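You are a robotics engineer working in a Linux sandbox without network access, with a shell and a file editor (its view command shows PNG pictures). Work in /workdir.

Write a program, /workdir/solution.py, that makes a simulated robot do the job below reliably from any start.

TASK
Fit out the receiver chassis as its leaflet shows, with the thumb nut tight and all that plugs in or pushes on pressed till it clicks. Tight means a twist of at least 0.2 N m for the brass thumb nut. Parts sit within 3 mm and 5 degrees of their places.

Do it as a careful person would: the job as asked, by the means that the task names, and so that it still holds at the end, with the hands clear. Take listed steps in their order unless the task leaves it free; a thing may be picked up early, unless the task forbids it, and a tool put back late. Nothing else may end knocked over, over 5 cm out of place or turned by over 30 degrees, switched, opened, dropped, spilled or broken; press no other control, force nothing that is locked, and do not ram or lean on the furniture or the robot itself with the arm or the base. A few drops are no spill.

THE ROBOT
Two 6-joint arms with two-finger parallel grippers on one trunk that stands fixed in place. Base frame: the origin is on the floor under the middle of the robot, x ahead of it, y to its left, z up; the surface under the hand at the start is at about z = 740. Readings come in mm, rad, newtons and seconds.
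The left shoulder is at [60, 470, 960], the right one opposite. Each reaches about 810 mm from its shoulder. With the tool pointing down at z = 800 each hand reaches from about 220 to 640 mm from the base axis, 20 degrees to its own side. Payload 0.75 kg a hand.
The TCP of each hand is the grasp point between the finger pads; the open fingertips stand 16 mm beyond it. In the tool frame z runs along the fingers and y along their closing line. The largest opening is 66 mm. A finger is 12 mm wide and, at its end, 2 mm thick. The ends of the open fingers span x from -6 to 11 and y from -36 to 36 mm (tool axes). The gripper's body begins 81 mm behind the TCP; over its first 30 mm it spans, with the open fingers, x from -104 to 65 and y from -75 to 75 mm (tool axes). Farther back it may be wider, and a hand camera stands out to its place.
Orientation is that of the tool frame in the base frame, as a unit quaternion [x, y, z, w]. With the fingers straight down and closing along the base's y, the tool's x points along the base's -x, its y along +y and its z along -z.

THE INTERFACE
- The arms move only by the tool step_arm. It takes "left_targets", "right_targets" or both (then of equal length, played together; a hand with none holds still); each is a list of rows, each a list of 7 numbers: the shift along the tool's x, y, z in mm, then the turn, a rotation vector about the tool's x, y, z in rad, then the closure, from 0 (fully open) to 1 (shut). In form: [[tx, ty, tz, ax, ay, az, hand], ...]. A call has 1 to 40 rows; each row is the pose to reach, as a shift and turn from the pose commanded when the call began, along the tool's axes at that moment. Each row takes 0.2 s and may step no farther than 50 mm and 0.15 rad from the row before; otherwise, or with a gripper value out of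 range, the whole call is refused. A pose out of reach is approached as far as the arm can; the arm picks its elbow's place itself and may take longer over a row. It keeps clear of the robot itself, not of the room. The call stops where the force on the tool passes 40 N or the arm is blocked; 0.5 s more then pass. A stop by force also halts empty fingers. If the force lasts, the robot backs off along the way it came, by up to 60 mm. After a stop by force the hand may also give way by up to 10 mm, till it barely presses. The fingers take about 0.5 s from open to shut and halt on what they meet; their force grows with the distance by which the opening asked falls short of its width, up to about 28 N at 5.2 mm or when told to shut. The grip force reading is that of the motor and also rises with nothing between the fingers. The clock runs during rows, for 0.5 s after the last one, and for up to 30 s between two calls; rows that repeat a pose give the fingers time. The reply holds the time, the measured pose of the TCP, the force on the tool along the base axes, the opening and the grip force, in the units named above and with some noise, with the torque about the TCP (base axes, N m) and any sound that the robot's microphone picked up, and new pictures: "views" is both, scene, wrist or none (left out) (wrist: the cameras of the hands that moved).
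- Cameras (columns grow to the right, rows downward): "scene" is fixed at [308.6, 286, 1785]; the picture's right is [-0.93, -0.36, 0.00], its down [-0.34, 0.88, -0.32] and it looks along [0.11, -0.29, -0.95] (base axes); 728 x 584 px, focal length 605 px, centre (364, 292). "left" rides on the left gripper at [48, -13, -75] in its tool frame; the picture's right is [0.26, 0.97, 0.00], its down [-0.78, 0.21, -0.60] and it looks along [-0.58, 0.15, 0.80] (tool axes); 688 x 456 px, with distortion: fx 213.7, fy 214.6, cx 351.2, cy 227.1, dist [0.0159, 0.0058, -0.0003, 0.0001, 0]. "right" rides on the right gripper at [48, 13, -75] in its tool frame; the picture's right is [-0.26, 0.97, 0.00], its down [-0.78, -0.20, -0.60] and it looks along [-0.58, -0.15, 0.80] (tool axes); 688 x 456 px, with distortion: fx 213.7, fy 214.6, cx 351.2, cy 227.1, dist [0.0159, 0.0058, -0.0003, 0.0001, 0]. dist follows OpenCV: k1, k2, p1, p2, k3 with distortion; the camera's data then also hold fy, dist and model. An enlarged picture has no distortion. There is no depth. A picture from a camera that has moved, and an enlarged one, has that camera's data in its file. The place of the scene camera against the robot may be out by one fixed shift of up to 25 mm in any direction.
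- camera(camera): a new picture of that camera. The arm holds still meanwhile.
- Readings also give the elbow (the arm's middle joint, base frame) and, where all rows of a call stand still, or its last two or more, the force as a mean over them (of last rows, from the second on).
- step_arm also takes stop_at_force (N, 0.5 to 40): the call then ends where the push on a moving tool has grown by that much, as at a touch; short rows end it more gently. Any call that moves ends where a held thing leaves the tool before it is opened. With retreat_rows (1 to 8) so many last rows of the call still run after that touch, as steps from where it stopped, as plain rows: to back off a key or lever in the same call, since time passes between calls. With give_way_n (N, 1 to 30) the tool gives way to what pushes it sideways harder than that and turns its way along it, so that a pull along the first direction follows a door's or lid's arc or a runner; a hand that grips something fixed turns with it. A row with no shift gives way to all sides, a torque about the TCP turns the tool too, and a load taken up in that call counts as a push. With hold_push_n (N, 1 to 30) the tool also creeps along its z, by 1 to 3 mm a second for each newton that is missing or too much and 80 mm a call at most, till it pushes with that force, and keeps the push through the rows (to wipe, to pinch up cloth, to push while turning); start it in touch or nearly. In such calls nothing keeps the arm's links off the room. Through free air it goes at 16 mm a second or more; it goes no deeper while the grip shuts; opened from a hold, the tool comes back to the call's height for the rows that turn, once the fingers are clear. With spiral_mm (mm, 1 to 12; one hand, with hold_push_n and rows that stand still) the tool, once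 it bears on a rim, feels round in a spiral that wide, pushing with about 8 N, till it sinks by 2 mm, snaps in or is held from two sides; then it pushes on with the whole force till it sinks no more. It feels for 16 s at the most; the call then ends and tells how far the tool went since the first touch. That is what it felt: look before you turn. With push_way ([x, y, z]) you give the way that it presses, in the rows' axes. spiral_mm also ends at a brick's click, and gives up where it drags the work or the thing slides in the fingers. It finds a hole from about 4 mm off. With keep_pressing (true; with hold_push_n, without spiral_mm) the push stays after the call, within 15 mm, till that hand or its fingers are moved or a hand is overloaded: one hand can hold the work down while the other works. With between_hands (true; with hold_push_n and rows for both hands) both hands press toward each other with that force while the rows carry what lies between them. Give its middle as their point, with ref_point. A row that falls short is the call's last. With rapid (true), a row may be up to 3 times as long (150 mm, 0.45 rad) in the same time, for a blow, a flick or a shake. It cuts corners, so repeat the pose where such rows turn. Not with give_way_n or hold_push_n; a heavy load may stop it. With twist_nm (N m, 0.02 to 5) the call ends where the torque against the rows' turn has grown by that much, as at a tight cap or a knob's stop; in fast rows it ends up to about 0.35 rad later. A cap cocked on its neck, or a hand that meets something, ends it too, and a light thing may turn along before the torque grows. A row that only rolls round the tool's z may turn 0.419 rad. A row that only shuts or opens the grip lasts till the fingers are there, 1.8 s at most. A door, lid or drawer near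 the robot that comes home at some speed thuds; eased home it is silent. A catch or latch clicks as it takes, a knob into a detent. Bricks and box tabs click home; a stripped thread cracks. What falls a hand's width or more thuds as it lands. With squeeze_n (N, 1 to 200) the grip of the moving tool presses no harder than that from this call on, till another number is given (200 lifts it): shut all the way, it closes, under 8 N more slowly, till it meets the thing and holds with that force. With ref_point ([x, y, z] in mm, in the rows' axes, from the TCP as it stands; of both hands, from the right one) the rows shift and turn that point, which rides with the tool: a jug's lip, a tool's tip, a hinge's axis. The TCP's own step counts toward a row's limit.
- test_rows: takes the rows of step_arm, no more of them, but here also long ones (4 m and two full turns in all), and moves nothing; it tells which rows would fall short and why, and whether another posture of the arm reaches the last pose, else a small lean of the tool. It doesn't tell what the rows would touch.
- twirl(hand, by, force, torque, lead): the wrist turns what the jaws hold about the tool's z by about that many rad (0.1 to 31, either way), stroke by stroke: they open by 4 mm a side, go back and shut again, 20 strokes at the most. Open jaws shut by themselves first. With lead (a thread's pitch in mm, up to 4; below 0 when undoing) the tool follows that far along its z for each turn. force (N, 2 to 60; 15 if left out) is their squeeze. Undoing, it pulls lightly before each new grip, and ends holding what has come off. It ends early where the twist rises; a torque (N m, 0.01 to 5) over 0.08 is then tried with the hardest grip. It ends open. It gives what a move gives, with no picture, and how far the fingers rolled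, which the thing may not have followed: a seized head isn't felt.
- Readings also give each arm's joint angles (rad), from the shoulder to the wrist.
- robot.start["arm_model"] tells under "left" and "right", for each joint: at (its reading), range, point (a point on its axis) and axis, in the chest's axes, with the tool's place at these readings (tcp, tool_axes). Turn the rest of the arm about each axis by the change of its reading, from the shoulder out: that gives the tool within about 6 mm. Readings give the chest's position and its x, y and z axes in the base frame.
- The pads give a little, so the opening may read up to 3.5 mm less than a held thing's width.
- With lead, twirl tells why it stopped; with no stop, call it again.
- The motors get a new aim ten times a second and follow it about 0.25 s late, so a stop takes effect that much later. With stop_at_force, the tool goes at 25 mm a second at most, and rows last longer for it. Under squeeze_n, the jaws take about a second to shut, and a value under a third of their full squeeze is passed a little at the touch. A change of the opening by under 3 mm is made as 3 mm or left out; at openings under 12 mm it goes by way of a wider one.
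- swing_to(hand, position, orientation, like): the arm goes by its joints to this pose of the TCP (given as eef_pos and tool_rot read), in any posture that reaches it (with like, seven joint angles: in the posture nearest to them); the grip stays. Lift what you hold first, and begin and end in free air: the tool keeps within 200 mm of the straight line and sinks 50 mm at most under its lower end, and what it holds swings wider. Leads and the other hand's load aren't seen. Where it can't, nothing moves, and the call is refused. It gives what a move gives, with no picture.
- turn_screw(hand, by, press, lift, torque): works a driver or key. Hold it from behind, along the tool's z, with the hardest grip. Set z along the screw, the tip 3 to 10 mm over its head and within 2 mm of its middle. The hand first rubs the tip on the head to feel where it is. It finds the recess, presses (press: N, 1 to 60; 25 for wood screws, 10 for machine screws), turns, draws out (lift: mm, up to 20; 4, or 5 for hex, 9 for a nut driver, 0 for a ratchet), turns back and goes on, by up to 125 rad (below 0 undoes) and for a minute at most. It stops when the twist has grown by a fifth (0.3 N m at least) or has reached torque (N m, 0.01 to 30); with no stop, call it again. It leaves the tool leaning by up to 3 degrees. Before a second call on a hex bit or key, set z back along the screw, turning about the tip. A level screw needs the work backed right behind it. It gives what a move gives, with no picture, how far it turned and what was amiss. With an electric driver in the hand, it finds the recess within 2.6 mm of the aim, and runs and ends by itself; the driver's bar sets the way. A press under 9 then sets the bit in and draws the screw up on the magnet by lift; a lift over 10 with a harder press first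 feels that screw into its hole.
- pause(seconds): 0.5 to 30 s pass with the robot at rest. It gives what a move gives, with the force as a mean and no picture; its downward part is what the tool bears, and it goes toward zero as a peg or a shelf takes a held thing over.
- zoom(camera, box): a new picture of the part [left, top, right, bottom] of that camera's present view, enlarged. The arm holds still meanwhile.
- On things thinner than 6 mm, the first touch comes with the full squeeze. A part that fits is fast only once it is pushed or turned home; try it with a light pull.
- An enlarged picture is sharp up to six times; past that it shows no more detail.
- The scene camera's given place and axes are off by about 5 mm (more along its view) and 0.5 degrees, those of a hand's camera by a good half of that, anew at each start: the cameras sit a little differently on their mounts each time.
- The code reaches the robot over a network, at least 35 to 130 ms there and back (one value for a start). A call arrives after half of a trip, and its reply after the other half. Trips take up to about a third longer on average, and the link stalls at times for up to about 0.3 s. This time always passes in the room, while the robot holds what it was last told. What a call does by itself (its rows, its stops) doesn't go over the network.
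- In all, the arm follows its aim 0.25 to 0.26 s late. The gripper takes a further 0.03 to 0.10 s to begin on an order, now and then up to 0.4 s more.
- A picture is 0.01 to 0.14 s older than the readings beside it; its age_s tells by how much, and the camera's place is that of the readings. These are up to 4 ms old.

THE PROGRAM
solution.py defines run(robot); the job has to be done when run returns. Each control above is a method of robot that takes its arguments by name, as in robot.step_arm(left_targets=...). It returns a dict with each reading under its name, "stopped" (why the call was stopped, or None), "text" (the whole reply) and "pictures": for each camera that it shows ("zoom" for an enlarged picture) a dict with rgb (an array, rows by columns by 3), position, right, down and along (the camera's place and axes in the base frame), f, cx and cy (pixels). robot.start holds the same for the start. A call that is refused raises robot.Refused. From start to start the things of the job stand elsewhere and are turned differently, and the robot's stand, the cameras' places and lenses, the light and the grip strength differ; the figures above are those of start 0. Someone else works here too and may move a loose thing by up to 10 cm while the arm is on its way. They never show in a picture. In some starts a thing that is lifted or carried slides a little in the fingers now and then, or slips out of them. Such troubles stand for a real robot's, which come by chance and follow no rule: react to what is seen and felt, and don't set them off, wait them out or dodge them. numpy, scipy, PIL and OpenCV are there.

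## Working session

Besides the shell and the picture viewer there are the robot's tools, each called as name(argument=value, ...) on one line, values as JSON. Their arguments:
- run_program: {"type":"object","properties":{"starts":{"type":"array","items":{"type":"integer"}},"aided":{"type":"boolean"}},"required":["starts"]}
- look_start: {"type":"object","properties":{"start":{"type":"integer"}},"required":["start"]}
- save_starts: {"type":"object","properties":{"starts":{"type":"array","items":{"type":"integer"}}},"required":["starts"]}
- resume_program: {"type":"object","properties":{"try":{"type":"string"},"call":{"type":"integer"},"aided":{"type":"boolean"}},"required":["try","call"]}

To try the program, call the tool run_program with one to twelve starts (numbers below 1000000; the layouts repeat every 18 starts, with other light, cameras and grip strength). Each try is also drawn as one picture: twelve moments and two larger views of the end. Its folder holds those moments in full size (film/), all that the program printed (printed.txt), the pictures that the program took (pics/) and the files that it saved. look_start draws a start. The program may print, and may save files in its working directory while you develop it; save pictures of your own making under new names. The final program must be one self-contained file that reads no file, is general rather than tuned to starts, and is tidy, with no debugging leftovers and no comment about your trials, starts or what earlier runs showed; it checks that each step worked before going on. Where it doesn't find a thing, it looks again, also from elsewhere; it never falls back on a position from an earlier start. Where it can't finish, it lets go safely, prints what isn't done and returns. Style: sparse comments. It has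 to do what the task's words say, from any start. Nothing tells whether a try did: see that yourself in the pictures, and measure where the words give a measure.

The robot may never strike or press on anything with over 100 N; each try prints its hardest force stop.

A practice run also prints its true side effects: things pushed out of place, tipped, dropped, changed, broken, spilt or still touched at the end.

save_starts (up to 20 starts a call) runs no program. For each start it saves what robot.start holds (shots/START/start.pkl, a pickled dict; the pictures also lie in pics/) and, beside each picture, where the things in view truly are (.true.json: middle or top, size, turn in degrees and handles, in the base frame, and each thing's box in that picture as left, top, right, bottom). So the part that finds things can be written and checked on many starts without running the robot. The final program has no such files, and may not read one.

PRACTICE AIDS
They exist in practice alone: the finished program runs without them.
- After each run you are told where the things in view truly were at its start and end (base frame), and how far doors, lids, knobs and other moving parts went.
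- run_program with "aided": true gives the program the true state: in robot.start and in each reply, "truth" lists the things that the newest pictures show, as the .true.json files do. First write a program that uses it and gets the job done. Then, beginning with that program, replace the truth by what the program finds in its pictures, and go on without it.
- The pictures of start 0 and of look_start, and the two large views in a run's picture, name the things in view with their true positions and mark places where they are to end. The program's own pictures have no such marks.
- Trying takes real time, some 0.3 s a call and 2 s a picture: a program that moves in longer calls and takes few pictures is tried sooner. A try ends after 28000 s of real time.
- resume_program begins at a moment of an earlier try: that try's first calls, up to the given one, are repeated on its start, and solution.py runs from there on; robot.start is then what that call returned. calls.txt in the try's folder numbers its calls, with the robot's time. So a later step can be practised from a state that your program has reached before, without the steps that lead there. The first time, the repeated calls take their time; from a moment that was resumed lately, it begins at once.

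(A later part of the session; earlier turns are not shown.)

```bash
cd /workdir; cat src/d_fit.py src/e_find.py
```

```text
# ---------------------------------------------------------------- fitting shapes to pictures

class View:
    """A picture with its lens. Camera axes are right, down and along."""

    def __init__(self, picture):
        self.rgb = cv2.GaussianBlur(np.asarray(picture["rgb"], np.float32), (0, 0), 0.7)
        self.f = np.array([picture["f"], picture.get("fy") or picture["f"]], float)
        self.dist = np.zeros(5) if picture.get("dist") is None else np.asarray(picture["dist"], float)
        self.centre = np.array([picture["cx"], picture["cy"]], float) - (0 if self.dist.any() else 0.5)
        self.size = np.array(self.rgb.shape[1::-1])
        u, _, v = np.linalg.svd(np.column_stack([picture["right"], picture["down"], picture["along"]]))
        self.given = pose(picture["position"], u @ v)
        self.hidden = np.zeros(self.rgb.shape[:2], np.uint8)

    def pixels(self, points):
        xy = points[..., :2] / np.maximum(points[..., 2:], 1e-3)
        x, y = xy[..., 0], xy[..., 1]
        k1, k2, p1, p2, k3 = self.dist
        r2 = np.minimum(x * x + y * y, 5.0)
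        bent = xy * (1 + r2 * (k1 + r2 * (k2 + r2 * k3)))[..., None]
        bent += np.stack([2 * p1 * x * y + p2 * (r2 + 2 * x * x), p1 * (r2 + 2 * y * y) + 2 * p2 * x * y], -1)
        return bent * self.f + self.centre

    def rays(self, pixels):
        ray = np.concatenate([(pixels - self.centre) / self.f, np.ones(pixels.shape[:-1] + (1,))], -1)
        for _ in range(8 if self.dist.any() else 0):
            ray[..., :2] += 0.8 * (pixels - self.pixels(ray)) / self.f
        return unit(ray)

    def slopes(self, points):
        """How the pixels change with the points: (n, 2, 3)."""
        return np.stack([self.pixels(points + d) - self.pixels(points - d) for d in 0.05 * np.eye(3)], -1) / 0.1

    def shows(self, points, margin=3):
        pixels = self.pixels(points)
        inside = (points[..., 2] > 15) & ((pixels > margin) & (pixels < self.size - 1 - margin)).all(-1)
        pixels = np.clip(pixels, 0, self.size - 1).astype(int)
        return inside & ((self.hidden[pixels[..., 1], pixels[..., 0]] == 0) | (margin < 0))

    def sample(self, pixels):
        grid = pixels.reshape(len(pixels), -1, 2).astype(np.float32)
        values = cv2.remap(self.rgb, grid, None, cv2.INTER_LINEAR, borderMode=cv2.BORDER_REPLICATE)
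        return values.reshape(pixels.shape[:-1] + (3,))


class Outline:
    """The edges of the chosen bodies that a view should show, with the change of colour across each."""

    def __init__(self, view, camera, bodies, chosen, spacing=5.0):
        eye, to_camera = camera[:3, 3], inverse(camera)
        parts = [[np.zeros((0, 3))], [np.zeros((0, 3))], [np.zeros(0)], [np.zeros(0, int)]]
        for number in chosen:
            body = bodies[number]
            if not isinstance(body.shape, Round):
                continue
            middle = apply(to_camera @ body.place, body.shape.middle)
            span = body.shape.reach / max(middle[2], 1) * view.f[0] * 2
            if middle[2] < -body.shape.reach or (middle[2] > body.shape.reach and not view.shows(middle, -span)):
                continue
            local, tangent, place = body.shape.edges(apply(inverse(body.place), eye), spacing * norm(middle) / view.f[0])
            for store, values in zip(parts, (local, tangent @ body.place[:3, :3].T, place, np.full(len(local), number))):
                store.append(values)
        local, tangent, place, owner = (np.concatenate(p) for p in parts)
        self.view, self.local, self.profile, self.owner = view, local, place, owner
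        points = apply(to_camera, self.world(bodies))
        keep = np.flatnonzero(view.shows(points))
        points, slopes = points[keep], view.slopes(points[keep])
        way = unit(np.einsum("nij,nj->ni", slopes, tangent[keep] @ camera[:3, :3]))
        normal = np.c_[-way[:, 1], way[:, 0]]
        across = np.einsum("nij,nj->ni", np.linalg.pinv(slopes), normal)

        def look(index, offset):
            both = np.vstack([points[index] + offset * across[index], points[index] - offset * across[index]])
            return [v.reshape(2, len(index), *v.shape[1:]) for v in cast(eye, unit(both) @ camera[:3, :3].T, bodies)]

        seen = np.arange(len(keep))
        seen = seen[look(seen, 0.1)[0].max(0) > np.linalg.norm(points, axis=1) - 0.3]
        depth, colour, hit = look(seen, 1.3)
        step = colour[0] - colour[1]
        strong = np.linalg.norm(step, axis=1) > 28
        distance = np.linalg.norm(points[seen], axis=1)
        brink = (hit[0] != hit[1]) & (hit == owner[keep[seen]]).any(0)
        good = (strong | brink) & (depth.min(0) > distance - 8)
        self.step = np.where(strong[:, None], unit(step), 0)[good]
        self.normal = normal[seen[good]]
        keep = keep[seen[good]]
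        self.local, self.profile, self.owner = local[keep], place[keep], owner[keep]

    def world(self, bodies):
        places = np.array([body.place for body in bodies])[self.owner]
        return np.einsum("nij,nj->ni", places[:, :3, :3], self.local) + places[:, :3, 3]

    def strength(self, pixels, offsets):
        """How much the picture looks like each edge, at these offsets along its normal."""
        along = np.c_[self.normal[:, 1], -self.normal[:, 0]][:, None]
        grid = pixels[:, None] + offsets[None, :, None] * self.normal[:, None]
        half = 0.8 * self.normal[:, None]
        change = sum(self.view.sample(grid + k * along + half) - self.view.sample(grid + k * along - half)
                     for k in (-1.5, 0, 1.5)) / 3
        size = np.linalg.norm(change, axis=-1)
        match = np.einsum("nsc,nc->ns", change, self.step)
        return np.where(self.step.any(1)[:, None], 1.6 * match - 0.6 * size, 0.7 * size)

    def measure(self, pixels, reach):
        """Offset to the likeliest edge within reach, and the trust in it."""
        pitch = max(0.5, reach / 16)
        offsets = np.arange(-reach - pitch, reach + 1.5 * pitch, pitch)
        s = self.strength(pixels, offsets)
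        peak = (s[:, 1:-1] >= s[:, :-2]) & (s[:, 1:-1] > s[:, 2:]) & (s[:, 1:-1] > 3)
        worth = np.where(peak, s[:, 1:-1] / (np.abs(s[:, 1:-1]) + 12), 0)
        best = (worth * np.exp(-1.0 * (offsets[1:-1] / reach) ** 2)).argmax(1)
        rows = np.arange(len(s))
        a, b, c = s[rows, best], s[rows, best + 1], s[rows, best + 2]
        fine = np.clip(0.5 * (a - c) / np.minimum(a - 2 * b + c, -1e-6), -0.5, 0.5)
        return offsets[best + 1] + fine * pitch, worth[rows, best]


def lean_axes(body):
    """The twists that a body's five freedoms stand for: three shifts and two leans."""
    B = np.zeros((6, 5))
    B[:3, :3], B[3:, 3:] = body.place[:3, :3], body.place[:3, :2]
    return B


class Fit:
    """Moves the camera and the bodies in doubt till their edges lie on those of the views."""

    def __init__(self, views, camera, spread, bodies, chosen, reaches, start=None, carried=None):
        self.camera, self.bodies = camera, bodies
        loose = [n for n in chosen if bodies[n].doubt is not None]
        slot = {n: slice(6 + 5 * i, 11 + 5 * i) for i, n in enumerate(loose)}
        first = {n: bodies[n].place for n in loose}
        bases = {n: lean_axes(bodies[n]) for n in loose}
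        prior = block_diag(np.linalg.inv(spread), *[np.diag(np.asarray(bodies[n].doubt, float) ** -2) for n in loose])
        state = np.zeros(len(prior))
        if start is not None:
            state[:6] = gap(start, camera)

        def place():
            self.camera = nudged(camera, state[:6])
            for n in loose:
                moved = nudged(first[n], bases[n] @ state[slot[n]])
                bodies[n].place = self.camera @ inverse(camera) @ moved if n == carried else moved

        place()
        for reach in reaches:
            outlines = [Outline(view, self.camera, bodies, chosen) for view in views]
            for _ in range(2):
                rows = [self.rows(o, reach, slot, bases, len(state), carried) for o in outlines]
                J, miss, trust, owner = (np.concatenate(r) for r in zip(*rows))
                share = 1 / (1 + np.bincount(owner, trust, len(bodies)) / 25)[owner]
                step = np.zeros(len(state))
                for _ in range(5):
                    weight = trust * share / (1 + ((miss - J @ step) / max(reach / 3, 0.7)) ** 2) ** 2 / max(reach / 4, 0.6) ** 2
                    self.information = J.T @ (J * weight[:, None]) + prior
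                    step = np.linalg.solve(self.information, J.T @ (weight * miss) - prior @ state)
                state += step
                place()
        agree = np.minimum(trust / 0.5, 1) * np.exp(-0.5 * ((miss - J @ step) / 0.9) ** 2)
        self.count = np.bincount(owner, minlength=len(bodies))
        self.support = np.bincount(owner, agree, len(bodies)) / np.maximum(self.count, 1)
        self.overall = agree.mean() if len(agree) else 0.0
        covariance = np.linalg.inv(self.information)
        self.spread = covariance[:6, :6]
        self.body_spread = {n: np.sqrt(np.diag(covariance)[slot[n]]) for n in loose}

    def rows(self, outline, reach, slot, bases, size, carried):
        J = np.zeros((len(outline.owner), size))
        if not len(J):
            return J, np.zeros(0), np.zeros(0), outline.owner
        world = outline.world(self.bodies)
        points = apply(inverse(self.camera), world)
        miss, trust = outline.measure(outline.view.pixels(points), reach)
        pull = np.einsum("ni,nij->nj", outline.normal, outline.view.slopes(points)) @ self.camera[:3, :3].T
        J[:, :6] = -np.c_[pull, np.cross(world - self.camera[:3, 3], pull)] * (outline.owner != carried)[:, None]
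        for n in slot:
            own = outline.owner == n
            J[own, slot[n]] = np.c_[pull[own], np.cross(world[own] - self.bodies[n].foot, pull[own])] @ bases[n]
        return J, miss, trust, outline.owner


def spreads(shift, turn_by):
    return np.diag(np.r_[np.broadcast_to(shift, 3), np.broadcast_to(turn_by, 3)] ** 2.0)


FIXED = spreads(1e-3, 1e-6)


def standing(doubt):
    return np.array([doubt, doubt, 1e-2, 1e-4, 1e-4])


# ---------------------------------------------------------------- searching a picture

def tints(rgb):
    """Brightness and hue, scaled so that a distance of one is a plain difference."""
    log = np.log(np.asarray(rgb, np.float32) + 14)
    chroma = np.stack([log[..., 0] - log[..., 1], (log[..., 0] + log[..., 1]) / 2 - log[..., 2]], -1)
    chroma /= 0.13 + 0.22 * np.linalg.norm(chroma, axis=-1, keepdims=True)
    return np.concatenate([log.mean(-1, keepdims=True) / 0.42, chroma], -1).astype(np.float32)


def alike(a, b):
    d = a - b
    return np.exp(-0.5 * np.einsum("...c,...c->...", d, d))


def ridge_maps(rgb):
    """For eight directions, how near each pixel is to an edge that faces that way."""
    log = cv2.GaussianBlur(np.log(rgb + 14).astype(np.float32), (0, 0), 0.8)
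    dx, dy = cv2.Sobel(log, -1, 1, 0, scale=0.125), cv2.Sobel(log, -1, 0, 1, scale=0.125)
    xx, yy, xy = (dx * dx).sum(-1), (dy * dy).sum(-1), (dx * dy).sum(-1)
    size, angle = np.sqrt(xx + yy), 0.5 * np.arctan2(2 * xy, xx - yy)
    strength = size ** 2 / (size ** 2 + 0.035 ** 2)
    maps = [strength * np.clip(np.cos(2 * (angle - k * np.pi / 8)) * 3 - 2, 0, 1) for k in range(8)]
    return np.vstack([cv2.GaussianBlur(cv2.dilate(m.astype(np.float32), np.ones((3, 3))), (0, 0), 1.0) for m in maps])


class Search:
    """Scores places for a set of bodies by the colours that they would show there."""

    def __init__(self, view, camera, table_points):
        self.view, self.camera = view, camera
        points = apply(inverse(camera), table_points)
        table = np.median(view.sample(view.pixels(points[view.shows(points)])[None]), axis=(0, 1))
        self.tints = tints(cv2.GaussianBlur(view.rgb, (0, 0), 1.0) * (128 / table))
        self.table = tints(GREY)
        self.ridges = ridge_maps(view.rgb * (128 / table))

    def pattern(self, bodies, pitch, most):
        """Points on and round the bodies, the tint of each, and which of them lie on the bodies."""
        eye, main = self.camera[:3, 3], bodies[0]
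        middle = apply(main.place, main.shape.middle)
        way = unit(middle - eye)
        right = unit(np.cross(way, [1.0, 0.1, 0.2]))
        steps = np.arange(-main.shape.reach - 8, main.shape.reach + 8, pitch)
        plane = (middle + steps[:, None, None] * right + steps[None, :, None] * np.cross(way, right)).reshape(-1, 3)
        rays = unit(plane - eye)
        depth, colour, owner = cast(eye, rays, bodies)
        inside = (owner >= 0).reshape(len(steps), -1).astype(np.uint8)
        away = cv2.distanceTransform(1 - inside, cv2.DIST_L2, 3).ravel() * pitch
        _, band = np.unique(np.round(colour / 12), axis=0, return_inverse=True)
        groups = [np.flatnonzero((band.ravel() == b) & (owner >= 0)) for b in np.unique(band)]
        groups = [g[np.linspace(0, len(g) - 1, min(most, (len(g) + 1) // 2)).astype(int)] for g in groups if len(g)]
        ring = np.flatnonzero((away > 3) & (away < 6.5))
        picks = np.concatenate(groups + [ring[np.linspace(0, len(ring) - 1, 18).astype(int)]])
        points = np.where(owner[:, None] >= 0, eye + rays * depth[:, None], plane)
        return points[picks], tints(colour[picks]), owner[picks] >= 0

    def scores(self, pattern, shifts):
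        points, wanted, inside = pattern
        local = apply(inverse(self.camera), points)[None] + (shifts @ self.camera[:3, :3])[:, None]
        pixels = self.view.pixels(local.astype(np.float32)).astype(np.float32)
        seen = cv2.remap(self.tints, pixels, None, cv2.INTER_LINEAR, borderValue=tuple(map(float, self.table)))
        own, table = alike(seen, wanted), alike(seen, self.table)
        distinct = 1 - alike(wanted[inside], self.table)
        gain = ((own - table)[:, inside] @ distinct) / (distinct @ distinct)
        return gain * (0.5 + 0.5 * own[:, inside].mean(1)) * (0.6 + 0.4 * table[:, ~inside].mean(1))

    def edge_scores(self, body, shifts, most):
        outline = Outline(self.view, self.camera, [body], [0])
        if len(outline.owner) < 8:
            return np.zeros(len(shifts))
        picks = np.linspace(0, len(outline.owner) - 1, min(most, len(outline.owner))).astype(int)
        local = apply(inverse(self.camera), outline.world([body])[picks])[None] + (shifts @ self.camera[:3, :3])[:, None]
        pixels = np.clip(self.view.pixels(local), 0, self.view.size - 1).round().astype(int)
        way = np.round(np.arctan2(outline.normal[picks, 1], outline.normal[picks, 0]) * 8 / np.pi).astype(int) % 8
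        return self.ridges[pixels[..., 1] + way * self.view.size[1], pixels[..., 0]].mean(1)

    def chassis(self):
        best = (-np.inf, None)
        middle = np.array([550.0, 0, TABLE + DECK])
        place = pose(middle)
        for span, pitch, angles in (((150, 260), 6, np.arange(-30, 31, 3)), ((7, 7), 1.5, np.arange(-2.5, 2.6, 0.5))):
            shifts = grid((-span[0], span[0]), (-span[1], span[1]), pitch)
            points, wanted, inside = self.pattern(chassis_bodies(place), 3, 10)
            best = (-np.inf, None)
            for angle in np.radians(angles):
                turned = nudged(place, np.r_[0, 0, 0, angle * UP])
                score = self.scores((apply(turned @ inverse(place), points), wanted, inside), shifts)
                if score.max() > best[0]:
                    best = (score.max(), nudged(turned, np.r_[shifts[score.argmax()], 0, 0, 0]))
            place = best[1]
        return place

    def candidates(self, kind, places, count):
        """The best places on the table for a standing part, with their scores."""
        score = np.zeros(len(places))
        cells = np.floor(places[:, :2] / 110) @ [1, 1000]
        for cell in np.unique(cells):
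            own = np.flatnonzero(cells == cell)
            middle = places[own].mean(0)
            body, shifts = Body(kind, SHAPES[kind], pose(middle)), places[own] - middle
            score[own] = self.scores(self.pattern([body], 2.0, 7), shifts) + self.edge_scores(body, shifts, 50)
        found = []
        for _ in range(count):
            best = score.argmax()
            if score[best] <= 0.02:
                break
            body, shifts = Body(kind, SHAPES[kind], pose(places[best])), grid((-4, 4), (-4, 4), 0.8)
            colour = self.scores(self.pattern([body], 1.5, 20), shifts)
            fine = (colour + self.edge_scores(body, shifts, 200)).argmax()
            found.append((colour[fine], places[best] + shifts[fine]))
            score[np.linalg.norm(places - places[best], axis=1) < 14] = 0
        return found


def grid(x, y, pitch, z=0.0):
    X, Y = np.meshgrid(np.arange(x[0], x[1] + 0.01, pitch), np.arange(y[0], y[1] + 0.01, pitch))
    return np.c_[X.ravel(), Y.ravel(), np.full(X.size, z)]


def table_places(chassis, pitch):
    """Where a loose part may stand: round the chassis, not under it."""
    local = grid((-290, 290), (-420, 440), pitch, -DECK)
    return apply(chassis, local[(np.abs(local[:, 0]) > 105) | (np.abs(local[:, 1]) > 168)])


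def find_parts(search, wanted, known, places):
    """The wanted kinds of part among the places, as bodies; known are the bodies already accounted for."""
    offers = []
    for kind in sorted(set(wanted)):
        for colour, foot in search.candidates(kind, places, 4 + 2 * wanted.count(kind)):
            body = Body(kind, SHAPES[kind], pose(foot), standing(3))
            fit = Fit([search.view], search.camera, FIXED, known + [body], [len(known)], (5, 2.5))
            offers.append((fit.support[-1] * min(1, fit.count[-1] / 40) + 0.6 * colour, fit.support[-1], colour, body))
    found, wanted = [], list(wanted)
    for worth, edges, colour, body in sorted(offers, key=lambda offer: -offer[0]):
        taken = [b for b in known + found if b.kind in SHAPES]
        if body.kind in wanted and all(norm(b.foot - body.foot) > 22 for b in taken):
            body.worth = (worth, edges, colour)
            found.append(body)
            wanted.remove(body.kind)
    return found, offers
```

```bash
cd /workdir; cat src/f_chain.py src/g_hand.py src/i_world.py src/j_plan.py
```

```text
# ---------------------------------------------------------------- arm geometry

JOINTS = [0, 1, 3, 4, 5, 6]


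def about_y(angle):
    c, s = np.cos(angle), np.sin(angle)
    return np.array([[c, 0, s], [0, 1, 0], [-s, 0, c]])


def about_z(angle):
    c, s = np.cos(angle), np.sin(angle)
    return np.array([[c, -s, 0], [s, c, 0], [0, 0, 1]])


class Chain:
    """Waist, shoulder, elbow and a three-joint wrist, measured from the robot's own description."""

    def __init__(self, start, side):
        model = start["arm_model"][side]
        at, points = np.array(model["at"])[JOINTS], np.array(model["point"])[JOINTS]
        self.range, self.sense = np.array(model["range"])[JOINTS], np.sign(model["axis"][0][2])
        self.shoulder = points[1] + start["chest position"]
        upper = (points[2] - points[1]) @ about_z(self.sense * at[0]) @ about_y(at[1])
        self.upper, self.bend = norm(upper), np.arctan2(upper[0], upper[2])
        self.fore, self.hand = norm(points[4] - points[2]), norm(model["tcp"] - points[4])

    def links(self, q):
        """Tool pose, and the point and the axis of each joint."""
        waist = about_z(self.sense * q[0])
        forearm = waist @ about_y(q[1] + q[2])
        rolled = forearm @ about_z(self.sense * q[3])
        hand = rolled @ about_y(q[4]) @ about_z(self.sense * q[5])
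        elbow = self.shoulder + self.upper * (waist @ about_y(q[1] + self.bend))[:, 2]
        wrist = elbow + self.fore * forearm[:, 2]
        axes = [self.sense * UP, waist[:, 1], waist[:, 1], self.sense * forearm[:, 2], rolled[:, 1], self.sense * hand[:, 2]]
        return pose(wrist + self.hand * hand[:, 2], hand), np.array([self.shoulder] * 2 + [elbow] + [wrist] * 3), np.array(axes)

    def forward(self, q):
        return self.links(q)[0]

    def jacobian(self, q, point=(0, 0, 0)):
        T, points, axes = self.links(q)
        return np.vstack([np.cross(axes, apply(T, point) - points).T, axes.T])

    def weight(self, q):
        """The torque of the arm's own weight about each joint, N m."""
        T, points, axes = self.links(q)
        shoulder, elbow, wrist = points[1:4]
        centres = [0.4 * shoulder + 0.6 * elbow, 0.6 * elbow + 0.4 * wrist, 0.2 * elbow + 0.8 * wrist,
                   wrist + 52 * T[:3, 2], apply(T, (-12, 0, -100))]
        masses = np.array([0.8, 0.4, 0.4, 0.12, 0.75])
        levers = np.cross(np.array(centres)[None] - points[:, None], -9.81e-3 * UP)
        return (np.einsum("jc,jmc->jm", axes, levers) * np.triu(np.ones((6, 5)), -1)) @ masses

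    def solve(self, target, near=None):
        """Joint angles for the target, or None. The wrist bends down, unless near has it the other way."""
        way = target[:3, 3] - self.hand * target[:3, 2] - self.shoulder
        cosine = (way @ way - self.upper ** 2 - self.fore ** 2) / (2 * self.upper * self.fore)
        if abs(cosine) > 1:
            return None
        waist, fold = np.arctan2(way[1], way[0]), np.arccos(cosine)
        upper = np.arctan2(norm(way[:2]), way[2]) - np.arctan2(self.fore * np.sin(fold), self.upper + self.fore * cosine)
        W = (about_z(waist) @ about_y(upper + fold)).T @ target[:3, :3]
        ways = [np.array([self.sense * waist, upper - self.bend, fold + self.bend, self.sense * np.arctan2(s * W[1, 2], s * W[0, 2]),
                          s * np.arccos(min(W[2, 2], 1)), self.sense * np.arctan2(s * W[2, 1], -s * W[2, 0])]) for s in (1, -1)]
        return ways[0] if near is None else min(ways, key=lambda q: norm(q - near))


# ---------------------------------------------------------------- the hand

# One finger in tool axes; y counts from its inner face at the tip.
FINGER_RIMS = np.array([[(-2.1, 0, 16), (-22.05, 5.45, -40)], [(7.65, 0, 16), (-2.1, 0, 16)], [(7.65, 2.5, 16), (14.1, 15.3, -15)]])
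FINGER_PARTS = [
    box((-2.2, 7.8), (0, 2.5), (16,)) + box((-19.5, 18), (4.7, 23), (-32,)),
    box((-19.5, 19), (4.7, 23), (-32,)) + box((-23, 25), (5.5, 26), (-39,)) + box((-25, 27), (6.5, 26), (-48,)) + box((-19, 19), (6.5, 26), (-56, -73)),
]


def both_fingers(points, opening):
    one = np.asarray(points, float) + [0, opening / 2, 0]
    return np.stack([one, one * [1, -1, 1]])


def hide_fingers(view, mount, opening):
    for part in FINGER_PARTS:
        for finger in both_fingers(part, opening):
            points = apply(inverse(mount), finger)
            points[:, 2] = np.maximum(points[:, 2], 3)
            cv2.fillConvexPoly(view.hidden, cv2.convexHull(view.pixels(points).round().astype(np.int32)), 1)
    view.hidden = cv2.dilate(view.hidden, np.ones((7, 7), np.uint8))


def find_mount(looks, mount):
    """Where the camera sits in the tool frame, from the fingers' outline in (view, opening) pairs."""
    shares = np.linspace(0.04, 0.96, 14)[:, None]
    rims = FINGER_RIMS[:, :1] + shares * (FINGER_RIMS[:, 1:] - FINGER_RIMS[:, :1])
    grid3 = np.stack(np.meshgrid(*[np.arange(-9, 9.1, 1.0)] * 3), -1).reshape(-1, 3)
    cases, score = [], 0
    for view, opening in looks:
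        points = both_fingers(rims, opening)
        pixels = view.pixels(apply(inverse(mount), points))
        inside = view.pixels(apply(inverse(mount), both_fingers([(2, 4, -5)], opening)))[:, None]
        normals = unit(np.gradient(pixels, axis=2))[..., ::-1] * [1, -1]
        normals *= np.sign(((pixels - inside) * normals).sum(-1, keepdims=True))
        points, normals = points.reshape(-1, 3), normals.reshape(-1, 2)
        cases.append((view, points, normals))
        pixels = view.pixels(apply(inverse(mount), points[None, ::2] - grid3[:, None]))
        inner, outer = (np.log(view.sample(pixels + k * normals[::2]).mean(-1) + 15) for k in (-2.5, 2.5))
        score = score + np.clip(outer - inner, -0.3, 0.6).mean(1)
    state = np.r_[grid3[score.argmax()], 0, 0, 0]
    prior = np.linalg.inv(spreads(5, 0.005))
    for reach in (6, 4, 2.5, 2.5):
        camera, rows = nudged(mount, state), []
        offsets = np.arange(-reach, reach + 0.1, 0.25)
        for view, points, normals in cases:
            local = apply(inverse(camera), points)
            line = view.pixels(local)[:, None] + offsets[:, None] * normals[:, None]
            rise = (view.sample(line + normals[:, None]) - view.sample(line - normals[:, None])).mean(-1)
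            pull = np.einsum("ni,nij->nj", normals, view.slopes(local)) @ camera[:3, :3].T
            rows.append((-np.c_[pull, np.cross(points - camera[:3, 3], pull)], offsets[rise.argmax(1)], np.clip(rise.max(1) / 20, 0, 1)))
        J, miss, trust = (np.concatenate(r) for r in zip(*rows))
        step = np.zeros(6)
        for _ in range(6):
            weight = trust / (1 + ((miss - J @ step) / (reach / 3)) ** 2) ** 2 / 4
            step = np.linalg.solve(J.T @ (J * weight[:, None]) + prior, J.T @ (weight * miss) - prior @ state)
        state += step
    return nudged(mount, state), float(np.mean((np.abs(miss - J @ step) < 1.2) * trust))


def rough_camera(view, camera, spread, bodies):
    """The camera pose, within its spread, at which the bodies' colours fall best on the picture."""
    pixels = np.stack(np.meshgrid(*[np.arange(4, n - 4, 5.0) for n in view.size]), -1)
    rays, eye = view.rays(pixels.reshape(-1, 2)) @ camera[:3, :3].T, camera[:3, 3]
    depth, colour, owner = cast(eye, rays, bodies)
    depth = np.where(owner >= 0, depth, (TABLE - eye[2]) / np.minimum(rays[:, 2], -1e-3))
    points = eye + rays * depth[:, None]
    usable = view.shows(apply(inverse(camera), points)) & (depth < 420)
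    marked = np.array([isinstance(b.shape, Round) for b in bodies] + [False])[owner]
    around = cv2.dilate(marked.reshape(pixels.shape[:2]).astype(np.uint8), np.ones((7, 7))).ravel() > 0
    on, off = np.flatnonzero(usable & marked), np.flatnonzero(usable & around & ~marked)
    if min(len(on), len(off)) < 20:
        return camera
    plain = np.percentile(view.sample(pixels.reshape(1, -1, 2)[:, off])[0] / colour[off], 60, axis=0)
    dice = np.random.default_rng(0)
    odds = np.sqrt(1 / np.bincount(owner[on])[owner[on]])
    picks = np.r_[dice.choice(on, 240, p=odds / odds.sum()), dice.choice(off, 120)]
    wanted, local = tints(colour[picks]), (points[picks] - eye).astype(np.float32)
    mean, cover = np.zeros(6), spread
    for blur in (5, 4, 3, 2.5, 2, 1.5):
        picture = tints(cv2.GaussianBlur(view.rgb, (0, 0), blur) / plain)
        picture[view.hidden > 0] = 0
        twists = dice.multivariate_normal(mean, cover, 1500 if blur == 5 else 400)
        moved = ((local - twists[:, None, :3]) @ (turn(twists[:, 3:]) @ camera[:3, :3])).astype(np.float32)
        seen = cv2.remap(picture, view.pixels(moved).astype(np.float32), None, cv2.INTER_NEAREST)
        score = np.where(seen[..., 0] == 0, 0.35, alike(seen, wanted)).mean(1)
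        score -= 0.002 * np.einsum("ni,ij,nj->n", twists, np.linalg.inv(spread), twists)
        best = twists[np.argsort(-score)[:25]]
        mean, cover = best.mean(0), 1.3 * np.cov(best.T) + 0.002 * spread
    return nudged(camera, mean)


# ---------------------------------------------------------------- what is where

def scene_view(robot, scale=3):
    """The scene camera's whole view, pieced together from enlarged pictures."""
    whole = robot.camera(camera="scene")["pictures"]["scene"]
    height, width = whole["rgb"].shape[:2]
    size = (scale * width, scale * height)
    big = dict(whole, rgb=cv2.resize(whole["rgb"], size), fy=None, dist=None, **{k: scale * whole[k] for k in ("f", "cx", "cy")})
    for left, top, _ in grid((0, scale - 1), (0, scale - 1), 1):
        frame = np.array([left * width, top * height, (left + 1) * width, (top + 1) * height]) / scale
        tile = robot.zoom(camera="scene", box=frame.tolist())["pictures"]["zoom"]
        a = big["f"] / tile["f"]
        warp = np.array([[a, 0, big["cx"] - a * (tile["cx"] - 0.5) - 0.5], [0, a, big["cy"] - a * (tile["cy"] - 0.5) - 0.5]])
        cv2.warpAffine(tile["rgb"], warp, size, dst=big["rgb"], flags=cv2.INTER_NEAREST, borderMode=cv2.BORDER_TRANSPARENT)
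    return View(big)


class World:
    def __init__(self, robot):
        self.robot, self.chassis, self.fixed, self.parts = robot, None, [], []
        self.scene_camera = None

    def survey(self):
        view = scene_view(self.robot)
        search = Search(view, view.given, grid((300, 700), (-300, 400), 10, TABLE))
        self.chassis = search.chassis()
        self.fixed = chassis_bodies(self.chassis)
        fit = Fit([view], view.given, spreads(25, 0.009), self.fixed, range(len(self.fixed)), (10, 5, 2.5))
        search.camera = self.scene_camera = fit.camera
        self.parts, _ = find_parts(search, [kind for step in STEPS for kind, _ in step], self.fixed, table_places(self.chassis, 3))
        for part in self.parts:
            part.doubt = standing(1.0)

    def look(self, arm, watch=None, doubt=None):
        """Takes a picture with the arm's camera and corrects the arm, what it holds, and the watched part."""
        view = arm.view()
        expected = camera, spread, _ = arm.expect_camera()
        if arm.held:
            arm.held.place = arm.tool @ arm.hold
        bodies = self.fixed + self.parts
        before = {part: (part.place, part.doubt) for part in self.parts}
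        if watch:
            watch.doubt = doubt
        wide = np.sqrt(np.trace(spread[3:, 3:])) > 0.02
        start = rough_camera(view, camera, spread, bodies) if wide else None
        fit = Fit([view], camera, spread, bodies, range(len(bodies)), (10, 6, 4, 2.5), start,
                  bodies.index(arm.held) if arm.held else None)
        fit.good = fit.overall > 0.4
        fit.seen = {body: (fit.support[n], fit.count[n]) for n, body in enumerate(bodies)}
        if fit.good:
            arm.learn(expected, fit)
        for part, (place, own_doubt) in before.items():
            part.doubt = own_doubt
            if part is not watch or not fit.good:
                part.place = place
        if arm.held and watch is arm.held and fit.good:
            arm.hold = inverse(arm.tool) @ watch.place
        return fit


# ---------------------------------------------------------------- planning

PAD = np.array([2.0, 0, 6])      # the point between the pads that a part's axis goes through
SPARE = 13.0                     # how much wider than a part the fingers open


def skin(corners, pitch):
    """Points all over the surface of a convex solid."""
    corners, points = np.array(corners, float), []
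    for a, b, c in corners[ConvexHull(corners).simplices]:
        n = int(np.ceil(2 * max(norm(b - a), norm(c - a), norm(c - b)) / pitch))
        i, j = np.triu_indices(n + 1)
        points.append(a + np.outer(i / n, b - a) + np.outer(1 - j / n, c - a))
    points = np.vstack(points)
    return np.vstack([corners, points[np.unique(np.round(points / pitch), axis=0, return_index=True)[1]]])


FINGER_SKIN = np.vstack([skin(part, pitch) for part, pitch in zip(FINGER_PARTS, (5, 9))])
PALM_SKIN = np.vstack([skin(box(*sides), 12) for sides in (
    ((-19, 19), (-75, 75), (-97, -71)), ((-37, 27), (-27, 27), (-200, -97)), ((-110, -57), (-25, 25), (-136, -95)))])


def hand_points(arm, opening):
    camera = skin(arm.mount[:3, 3] + [4, 0, -4] + box((-10, 10), (-11, 11), (-10, 10)), 7)
    return np.vstack([PALM_SKIN, camera, *both_fingers(FINGER_SKIN, opening)])


def part_points(part, hold):
    shape, angles = part.outside, np.arange(0, 6.28, 0.35)
    rings = [np.c_[r * np.cos(angles), r * np.sin(angles), np.full(len(angles), z)] for r, z in zip(shape.r, shape.z) if r > 8]
    return apply(hold, np.vstack(rings))


def gaps(points, bodies, most=25.0):
    """How near the points come to the table and to each body."""
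    found = np.full(len(bodies) + 1, most)
    found[-1] = min(most, points[:, 2].min() - TABLE)
    middles = np.array([apply(body.place, body.outside.middle) for body in bodies])
    away = np.linalg.norm(np.clip(middles, points.min(0), points.max(0)) - middles, axis=1)
    for n, body in enumerate(bodies):
        if away[n] < body.outside.reach + most:
            found[n] = min(most, body.outside.distance((points - body.foot) @ body.place[:3, :3]).min())
    return found


def hold_for(tilt, tip):
    """A part's pose in the tool frame, gripped at that tilt with the fingertips so high above its foot."""
    axes = tool_axes(0, tilt)
    below = -(axes @ (np.array([7.8, 0, 16]) - PAD))[2]
    return inverse(pose((tip + below) * UP - axes @ PAD, axes))


def tool_for(hold, foot, azimuth):
    """The tool pose that stands a held part upright at foot, with the fingers pointing along the azimuth."""
    axis = hold[:3, 2]
    side = unit(np.cross(axis, UP)) if abs(axis[2]) < 0.995 else unit(np.cross(axis, np.cross([0, 1, 0], axis)))
    axes = about_z(azimuth) @ np.array([np.cross(side, axis), side, axis])
    return pose(foot - axes @ hold[:3, 3], axes)


def strain(q):
    """What speaks against a posture: a straight elbow or wrist, or a joint near its end."""
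    if q is None or q[2] < 0.5 or not 0.24 < q[4] < 2.0 or max(abs(q[3]), abs(q[5])) > 2.7:
        return np.inf
    return 12 * max(0, 0.8 - q[2]) + 14 * max(0, 0.45 - q[4])


def stances(arm, hold, foot, rise, points, bodies):
    """The azimuths from which the arm can come straight down on foot from rise above it, each with its cost, the best first."""
    found = []
    for swerve in np.radians(np.arange(-70, 71, 10)):
        azimuth = arm.bearing(foot) + swerve
        T = tool_for(hold, foot, azimuth)
        cost = strain(arm.joints_for(T)) + 0.3 * strain(arm.joints_for(raised(T, rise))) + 1.5 * abs(swerve)
        if cost < np.inf:
            room = gaps(apply(T, points), bodies)
            if room.min() >= 3:
                found.append((cost + 0.15 * (np.maximum(13 - room, 0) ** 2).sum(), azimuth))
    return sorted(found)


def climb(arm, q, height):
    """Joint angles from q up to the height: straight up as far as the arm reaches, then by the shoulder."""
    path, T = [q], arm.tool_at(q)
    rise = max(height - T[2, 3], 0)
    steps, straight = int(np.ceil(rise / 20)), True
    for k in range(1, steps + 1):
        q = arm.joints_for(raised(T, rise * k / steps), path[-1])
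        straight = straight and q is not None and q[2] > 0.4 and abs(q[4]) > 0.15
        path.append(q if straight else path[-1] - np.eye(6)[1] * rise / steps / norm((T[:3, 3] - arm.chain.shoulder)[:2]))
    return path


def route(arm, start, end, points, bodies, margin=14.0):
    """The lowest way up, over and down between two postures that keeps the points clear, or None."""
    def room(q):
        return gaps(apply(arm.tool_at(q), points), bodies).min()

    A, B = arm.tool_at(start), arm.tool_at(end)
    lowest, at_ends = max(A[2, 3], B[2, 3]), [min(room(q), 8) - 2 for q in (start, end)]
    steps = int(np.ceil(max(norm(gap(A, B)[:3]) / 24, np.abs(end - start).max() / 0.09))) + 1
    for height in np.arange(lowest, max(lowest + 1, 1120), 20):
        up, down = climb(arm, start, height), climb(arm, end, height)
        over = [up[-1] + (down[-1] - up[-1]) * (1 - np.cos(a)) / 2 for a in np.linspace(0, np.pi, steps + 1)]
        if all(room(q) >= margin for q in over):
            return up + over[1:] + down[::-1] if all(room(q) >= least for leg, least in zip((up, down), at_ends) for q in leg) else None
    return None


class Move:
    """How one arm takes a part and where it sets it down."""

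    def __init__(self, cost, arm, hold, taking, setting, foot):
        self.cost, self.arm, self.hold, self.taking, self.setting, self.foot = cost, arm, hold, taking, setting, foot


def hover_rise(part, hold):
    """How far above the grip the fingertips are clear of the part's top."""
    return part.outside.height - apply(inverse(hold), (7.8, 0, 16))[2] + 16


def moves(arms, part, source, target, rise, bodies):
    """All the ways to take the part from source to target in one grip, the best first."""
    width, tips = GRIPS[part.kind]
    found = []
    for arm in arms:
        points = hand_points(arm, min(width + SPARE, WIDEST))
        for tilt, tip in product(np.radians(np.arange(10, 61, 5)), tips):
            hold = hold_for(tilt, tip)
            setting = stances(arm, hold, target, rise, points, bodies)
            taking = setting and stances(arm, hold, source, hover_rise(part, hold), points, bodies)
            if taking:
                cost = taking[0][0] + setting[0][0] + 4 * abs(tilt - 0.55) + tips.index(tip)
                found.append(Move(cost, arm, hold, taking[0][1], setting[0][1], target))
    return sorted(found, key=lambda move: move.cost)
```

```bash
cd /workdir; cat dev/dbg.py dev/xc.py dev/e9.py dev/vl.py dev/t_plan.py; ls runs runs/018_start0; sed 's/ sd \[[^]]*\]//; s/  */ /g' runs/018_start0/log.txt | tail -40
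```

```text
# ---- development only
import pickle, time, os, sys, glob
sys.path.insert(0,'/workdir/dev')
np.set_printoptions(precision=2,suppress=True,linewidth=220)
LOGF=open('log.txt','w'); CALLS=[]; LOOKS=[]
def log(*a):
    print(f'[{len(CALLS)}]',*a,file=LOGF,flush=True)
class Spy:
    def __init__(s,robot): s.r=robot; s.start=robot.start; s.Refused=robot.Refused
    def __getattr__(s,name):
        f=getattr(s.r,name)
        def call(**kw):
            try: r=f(**kw)
            except s.r.Refused as e:
                log('REFUSED',name,e); raise
            CALLS.append((name,kw,{k:v for k,v in r.items() if k!='pictures'}))
            extra=[l for l in r['text'].split('\n') if l.strip() and not l.startswith(('t:','left_','right_','chest','left joints','right joints'))]
            if name not in('zoom','camera') and (r['stopped'] or [l for l in extra if 'picture' not in l.lower()]): log('  *',name,r['stopped'],'|'.join(extra)[:400])
            return r
        return call
def aim(az,tilt): return tool_axes(np.radians(az),np.radians(tilt))
_look=World.look
def look(self,arm,watch=None,doubt=None,**kw):
    t0=arm.tool; h0=arm.hold; p0=watch and watch.place
    fit=_look(self,arm,watch,doubt,**kw)
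    d=gap(arm.tool,t0)
    s=f'look {arm.side} ov {fit.overall:.2f} n {fit.count.sum()} d {d[:3]} {d[3:]*1e3} sd {np.sqrt(np.diag(fit.spread))[:3]}'
    if watch:
        s+=f' | {watch.kind} sup {fit.seen[watch][0]:.2f}/{fit.seen[watch][1]}'
        if watch is arm.held: g=gap(arm.tool@arm.hold,arm.tool@h0); s+=f' held d {g[:3]} {g[3:]*1e3}'
        else: s+=f' d {gap(watch.place,p0)[:3]}'
    log(s)
    LOOKS.append(dict(call=len(CALLS),pic=max(glob.glob(f'pics/*_{arm.side}.png'),key=lambda f:int(f[5:].split('_')[0]),default=None),side=arm.side,camera=fit.camera,mount=arm.mount,opening=arm.opening,bodies=[(b.kind,b.place.copy()) for b in self.parts],chassis=self.chassis,tool=arm.tool))
    return fit
World.look=look
def run(robot):
    try: main(Spy(robot))
    finally:
        pickle.dump((CALLS,LOOKS),open('log.pkl','wb'))
import types
def _mod():
    m=types.ModuleType(__name__); m.__dict__.update(globals()); sys.modules[__name__]=m
def checkpoint(state):
    _mod(); names={id(v):k for k,v in SHAPES.items()}
    class P(pickle.Pickler):
        def persistent_id(s,o):
            if isinstance(o,Spy): return 'robot'
            if isinstance(o,Round) and id(o) in names: return names[id(o)]
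            if isinstance(o,dict) and 'pictures' in o and 'text' in o: return 'reply'
    with open(f'cp_{len(CALLS)}.pkl','wb') as f: P(f).dump(state)
    log('checkpoint')
def restore(robot,run,call):
    _mod()
    class U(pickle.Unpickler):
        def persistent_load(s,k): return robot if k=='robot' else robot.start if k=='reply' else SHAPES[k]
    CALLS.extend([('none',{},{})]*call)
    return U(open(f'/workdir/runs/{run}/cp_{call}.pkl','rb')).load()
def st(A,tag=''):
    T=A.tool
    s=f'{tag} tcp {T[:3,3].round(1)} F {A.force} M {A.moment} op {A.opening:.1f}'
    if A.held: P=T@A.hold; s+=f' foot {P[:3,3].round(1)} lean {(P[:2,2]*1e3).round()}'
    log(s)
def spy(cls,name,f):
    old=getattr(cls,name)
    def new(self,*a,**k):
        n=len(CALLS); r=old(self,*a,**k); f(self,r,len(CALLS)-n,*a,**k); return r
    setattr(cls,name,new)
spy(Arm,'settle',lambda A,r,n,T,p,*a,**k: log('  settle',r,n,gap(T@pose(p),A.tool@pose(p))*[1,1,1,1e3,1e3,1e3]))
spy(Arm,'bear',lambda A,r,n,q,p,f,*a,**k: st(A,f'  bear {f}'))
spy(Arm,'jaws',lambda A,r,n,*a,**k: st(A,'  jaws'))
spy(Fitter,'lower',lambda J,r,n,p,m,e: st(m.arm,f'  lower {r:.1f} n {n} to {m.foot.round(1)}'))
spy(Fitter,'let_go',lambda J,r,n,A: None)
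def choose(J,kind,seat):
    c=sorted([p for p in J.world.parts if p.kind==kind and not p.seat],key=lambda p:p.foot[1])
    mates=sorted([s for st_ in STEPS for k,s in st_ if k==kind and not any(p.kind==kind and p.seat==s for p in J.world.parts)],key=lambda s:SEATS[s][1])
    return c[mates.index(seat)]
def show(m,p):
    a=m.arm; log('=====',p.kind,a.side,'t%.0f %+.0f %+.0f c%.0f'%(np.degrees(np.arccos(-m.hold[2,2])),np.degrees(m.taking-a.bearing(p.foot)),np.degrees(m.setting-a.bearing(m.foot)),m.cost),m.foot.round(1))
def fit_one(J,kind,seat,forces=(6,10,14,18,22,26,30)):
    p=choose(J,kind,seat); entry,rest,home=LEVELS.get(kind,PLUG_LEVELS)
    while True:
        m=J.plan(p,seat); show(m,p); J.take(p,m); A=m.arm
        if m.foot[2]>TABLE+1: break
        J.bring(p,m,8); J.lower(p,m,0); J.press(A,A.hold[:3,3],(3,)); J.let_go(A); log('relay',p.foot-m.foot,p.place[:2,2]); p.place=pose([*p.foot[:2],TABLE])
    J.bring(p,m,entry-home+4); J.lower(p,m,rest-home)
    if kind=='nut': return p,m
    J.press(A,A.hold[:3,3],(4,) if seat=='post' else forces)
    J.world.look(A,p,FRESH_HOLD); st(A,'after')
    J.let_go(A); log('SEATED',kind,(p.foot-m.foot).round(1),(p.place[:2,2]*1e3).round()); p.seat=seat; p.place=pose([*m.foot[:2],p.foot[2]]); p.doubt=np.array([.3,.3,1,.005,.005])
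    checkpoint(J)
exec(open('/workdir/dev/xc.py').read())
def main(robot):
    J=Fitter(robot); J.begin(); checkpoint(J)
    fit_one(J,'transformer','post'); fit_one(J,'plate','post')
    p,m=fit_one(J,'nut','post'); checkpoint((J,p,m))
    J.press(m.arm,m.arm.hold[:3,3],(3,6)); J.world.look(m.arm,p,FRESH_HOLD); st(m.arm,'after')
# view logged looks: vl.py run cols scale [-o overlay] [-c crop l,t,r,b] call...
import sys; sys.path.insert(0,'/workdir/dev')
from mfit import *
from mont import mont
a=sys.argv[1:]; over='-o' in a; a=[x for x in a if x!='-o']; crop=None
if '-c' in a: i=a.index('-c'); crop=list(map(int,a[i+1].split(','))); a=a[:i]+a[i+2:]
run='/workdir/runs/'+a[0]; cols=int(a[1]); sc=float(a[2])
C,L=pickle.load(open(run+'/log.pkl','rb')); ims=[]
for c in map(int,a[3:]):
    e=[l for l in L if l['call']<=c][-1]; v=View(loadpic(run+'/'+e['pic'])); hide_fingers(v,e['mount'],e['opening'])
    B=chassis_bodies(e['chassis'])+[Body(k,SHAPES[k],p) for k,p in e['bodies']]
    if over: im=draw(v,e['camera'],B,sc=sc,gain=1.4)[0]
    else: im=cv2.resize(np.clip(loadpic(run+'/'+e['pic'])['rgb']*1.4,0,255).astype(np.uint8),None,fx=sc,fy=sc,interpolation=cv2.INTER_CUBIC)
    if crop: im=im[int(crop[1]*sc):int(crop[3]*sc),int(crop[0]*sc):int(crop[2]*sc)].copy()
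    cv2.putText(im,str(e['call']),(4,24),0,.7,(0,255,0),2); ims.append(im)
mont(ims,'/workdir/pics/m.png',cols,1,1,False)
import sys; sys.path.insert(0,'/workdir/dev')
from sol import *
import pickle,time
class R: pass
def world(n):
    r=R(); r.start=pickle.load(open(f'/workdir/shots/{n}/start.pkl','rb'))
    arms=[Arm(r,s) for s in('left','right')]
    cam,ch,F=pickle.load(open(f'/workdir/dev/scene{n}.pkl','rb'))
    return arms,ch,chassis_bodies(ch),[Body(k,SHAPES[k],pose(f)) for k,f in F]
if __name__=='__main__':
  for n in map(int,sys.argv[1:]):
    arms,ch,fixed,parts=world(n); out=[]; t=time.time()
    for step in STEPS:
        for kind,seat in step:
            lv=LEVELS.get(kind,PLUG_LEVELS); tgt=apply(ch,[*SEATS[seat],lv[2]]); best=None
            cands=[p for p in parts if p.kind==kind and not p.seat]
            for p in cands:
                m=moves(arms,p,p.foot,tgt,lv[0]-lv[2]+18,fixed+[b for b in parts if b is not p])
                if m and (best is None or m[0].cost<best[0].cost): best=(m[0],p)
            if best:
                m,p=best; a=m.arm; o=fixed+[b for b in parts if b is not p]; pts=hand_points(a,min(66,GRIPS[kind][0]+SPARE))
                A=tool_for(m.hold,p.foot,m.taking);B=tool_for(m.hold,tgt,m.setting)
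                rt=route(a,a.joints_for(raised(A,25)),a.joints_for(raised(B,lv[0]-lv[2]+18)),np.vstack([hand_points(a,GRIPS[kind][0]),part_points(p,m.hold)]),o)
                out.append('%s:%s t%.0f %+.0f %+.0f c%.0f g%.0f/%.0f h%s'%(seat if seat!='post' else kind[:5],a.side[0],np.degrees(np.arccos(-m.hold[2,2])),np.degrees(m.taking-a.bearing(p.foot)),np.degrees(m.setting-a.bearing(tgt)),m.cost,gaps(apply(A,pts),o).min(),gaps(apply(B,pts),o).min(),rt and int(max(a.tool_at(q)[2,3] for q in rt))))
            elif cands: p=cands[0]; out.append(seat+':NONE')
            else: continue
            p.place=pose(tgt); p.seat=seat
    print(n,'%.0fs'%(time.time()-t),' | '.join(out))
runs:
002_start0
003_start2
004_start0
005_start0
005_start13
005_start2
005_start8
006_start1
006_start3
006_start4
006_start5
006_start6
006_start7
006_start9
007_start10
007_start11
007_start12
007_start14
007_start15
007_start16
007_start17
008_start0
009_start0
010_start0
011_start0
012_start0
012_start1
012_start2
013_start0
014_start0
015_start0
016_start0
017_start0
018_start0

runs/018_start0:
calls.txt
cp_24.pkl
cp_47.pkl
cp_64.pkl
film
film.png
log.pkl
log.txt
pics
printed.txt
solution.py
[24] look right ov 0.62 n 907 d [-0.85 -0.19 -0.73] [-2.03 -2.38 -2.59]
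[24] checkpoint
[24] ===== transformer left t35 -40 +10 c3 [613.6 126.5 784.7]
[28] look left ov 0.59 n 766 d [ 0.23 -0.68 2.37] [-2.72 3.27 4.6 ] | transformer sup 0.74/165 d [-0.1 0.16 -0. ]
[29] settle True 1 [ 1.06 1.68 1.36 -3.61 0.88 1.04]
[30] look left ov 0.57 n 613 d [-0.17 0.19 0.49] [ 0.3 0.31 -1.57] | transformer sup 0.69/177 d [-0.07 0.38 -0. ]
[32] settle True 2 [ 0.08 -0.04 1.34 4.23 2.78 11.19]
[33] jaws tcp [390.5 240.9 769.6] F [-1.6 0.3 0.5] M [ 0.11 -0.02 0. ] op 55.6
[34] look left ov 0.61 n 670 d [ 0.38 -0.2 -0.26] [-0.49 0.05 1.24] | transformer sup 0.85/154 held d [ 0.81 -0.58 0.02] [-0.42 1.48 0.02]
[35] look left ov 0.67 n 902 d [-0.17 -0.05 -0.98] [ 3.23 -5.28 -2.12] | transformer sup 0.83/154 held d [ 0.1 0.04 -0.16] [ 2.73 0.38 -0.01]
[36] look left ov 0.68 n 905 d [-0.12 0.07 0.1 ] [ 0.08 -1.02 -0.05] | transformer sup 0.81/154 held d [-0.01 0.02 -0.02] [ 0.63 1.02 -0. ]
[36] settle True 0 [ 0.48 0.56 -0.77 -0.31 -2.22 1.27]
[42] lower 0.9 n 6 to [613.6 126.5 784.7] tcp [611.7 127. 815.3] F [-5.8 1.6 6.3] M [ 0.09 0.28 -0.01] op 55.6 foot [613.9 126.3 785.6] lean [-1. -4.]
[43] bear 4 tcp [611.7 126.9 815.1] F [-7.4 4.6 12.3] M [ 0.2 0.11 -0.01] op 55.6 foot [614. 126.3 785.4] lean [-5. -2.]
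[44] bear 0 tcp [611.8 126.9 815.1] F [-3.9 1.6 4.1] M [0.4 0.15 0.17] op 55.6 foot [614.1 126.2 785.4] lean [-6. -2.]
[45] look left ov 0.64 n 585 d [0.18 0.16 0.28] [-0.08 -4.63 -1.36] | transformer sup 0.75/100 held d [-0.33 0.02 0.18] [-0.63 4.48 -0. ]
[45] after tcp [611.9 127.1 815.4] F [-3.9 1.6 4.1] M [0.4 0.15 0.17] op 55.6 foot [614.1 126.4 785.8] lean [-6. -1.]
[46] jaws tcp [614.9 125.6 817.9] F [ 3.3 -2.1 -0.5] M [ 0.03 0.09 -0.01] op 65.5
[47] look left ov 0.65 n 793 d [-0.02 -0.24 -0.15] [ 2.69 3.67 -0.69] | transformer sup 0.71/162 d [-0.04 -0.02 0.25]
[47] SEATED transformer [ 0.5 -0.1 1.4] [-4. -1.]
[47] checkpoint
[47] ===== plate left t35 -30 +0 c27 [613.6 126.5 812.7]
[49] look left ov 0.68 n 224 d [-0.08 0.3 1.38] [2.84 6.58 2.45] | plate sup 0.80/68 d [ 0.04 0.46 -0. ]
[50] settle True 1 [ 1.04 0.07 0.1 2.86 -5.71 22.49]
[51] look left ov 0.59 n 195 d [ 0.03 0.04 -0.11] [ 2.86 -0.1 -0.1 ] | plate sup 0.62/73 d [-0.28 0.09 -0. ]
[54] settle True 3 [ 0.49 -0.27 0.95 4.58 1.61 -10.3 ]
[55] jaws tcp [370.6 322. 761.1] F [0.7 0.6 1.7] M [0.06 0.06 0. ] op 16.4
[56] look left ov 0.68 n 118 d [-0.02 0.14 -0.3 ] [-0.93 -0.94 0.3 ] | plate sup 0.72/60 held d [0.97 0.46 0.13] [18.16 -0.82 -0.09]
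[57] look left ov 0.64 n 937 d [-0.24 0.04 -0.88] [-6.92 -4.45 -0. ] | plate sup 0.87/59 held d [-0.08 -0.14 0.1 ] [-4.38 -2.58 -0.01]
[58] look left ov 0.63 n 941 d [ 0.05 -0.12 -0.05] [ 1.35 -0.97 -1.01] | plate sup 0.79/60 held d [-0.04 0. 0.05] [-3.98 -3.89 -0. ]
[58] settle True 0 [-0.18 -0.29 1.24 4.73 5.16 -2.45]
[59] lower 24.2 n 1 to [613.6 126.5 812.7] tcp [615.2 125.1 857.6] F [-4.8 3.2 4.2] M [0.05 0.12 0.02] op 16.4 foot [617.5 123.7 836.9] lean [-23. 13.]
[60] bear 4 tcp [615.4 124.9 857.3] F [-0.1 -0.4 7.8] M [-0.03 -0.15 -0.04] op 16.4 foot [617.8 123.5 836.5] lean [-25. 12.]
[61] bear 0 tcp [615.3 124.9 857.5] F [ 2.1 -0.5 -0.1] M [ 0.06 0.08 -0.07] op 16.4 foot [617.7 123.6 836.7] lean [-25. 8.]
[62] look left ov 0.62 n 922 d [ 0. 0.09 -0.15] [ 0.42 -0.5 0.18] | plate sup 0.63/58 held d [-0.42 0.33 0.38] [49.53 88.79 0.62]
[62] after tcp [615.3 125. 857.3] F [ 2.1 -0.5 -0.1] M [ 0.06 0.08 -0.07] op 16.4 foot [617.3 124. 836.9] lean [ 63. -42.]
[63] jaws tcp [615.4 124.8 857. ] F [ 2.4 -0.9 0.4] M [0.02 0.02 0.01] op 29.4
[64] look left ov 0.59 n 875 d [-0.01 -0.17 0.18] [-1.61 0.03 0.56] | plate sup 0.23/70 d [-0.15 0.09 -0.58]
[64] SEATED plate [ 3.5 -2.4 23.6] [126. -68.]
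[64] checkpoint
```

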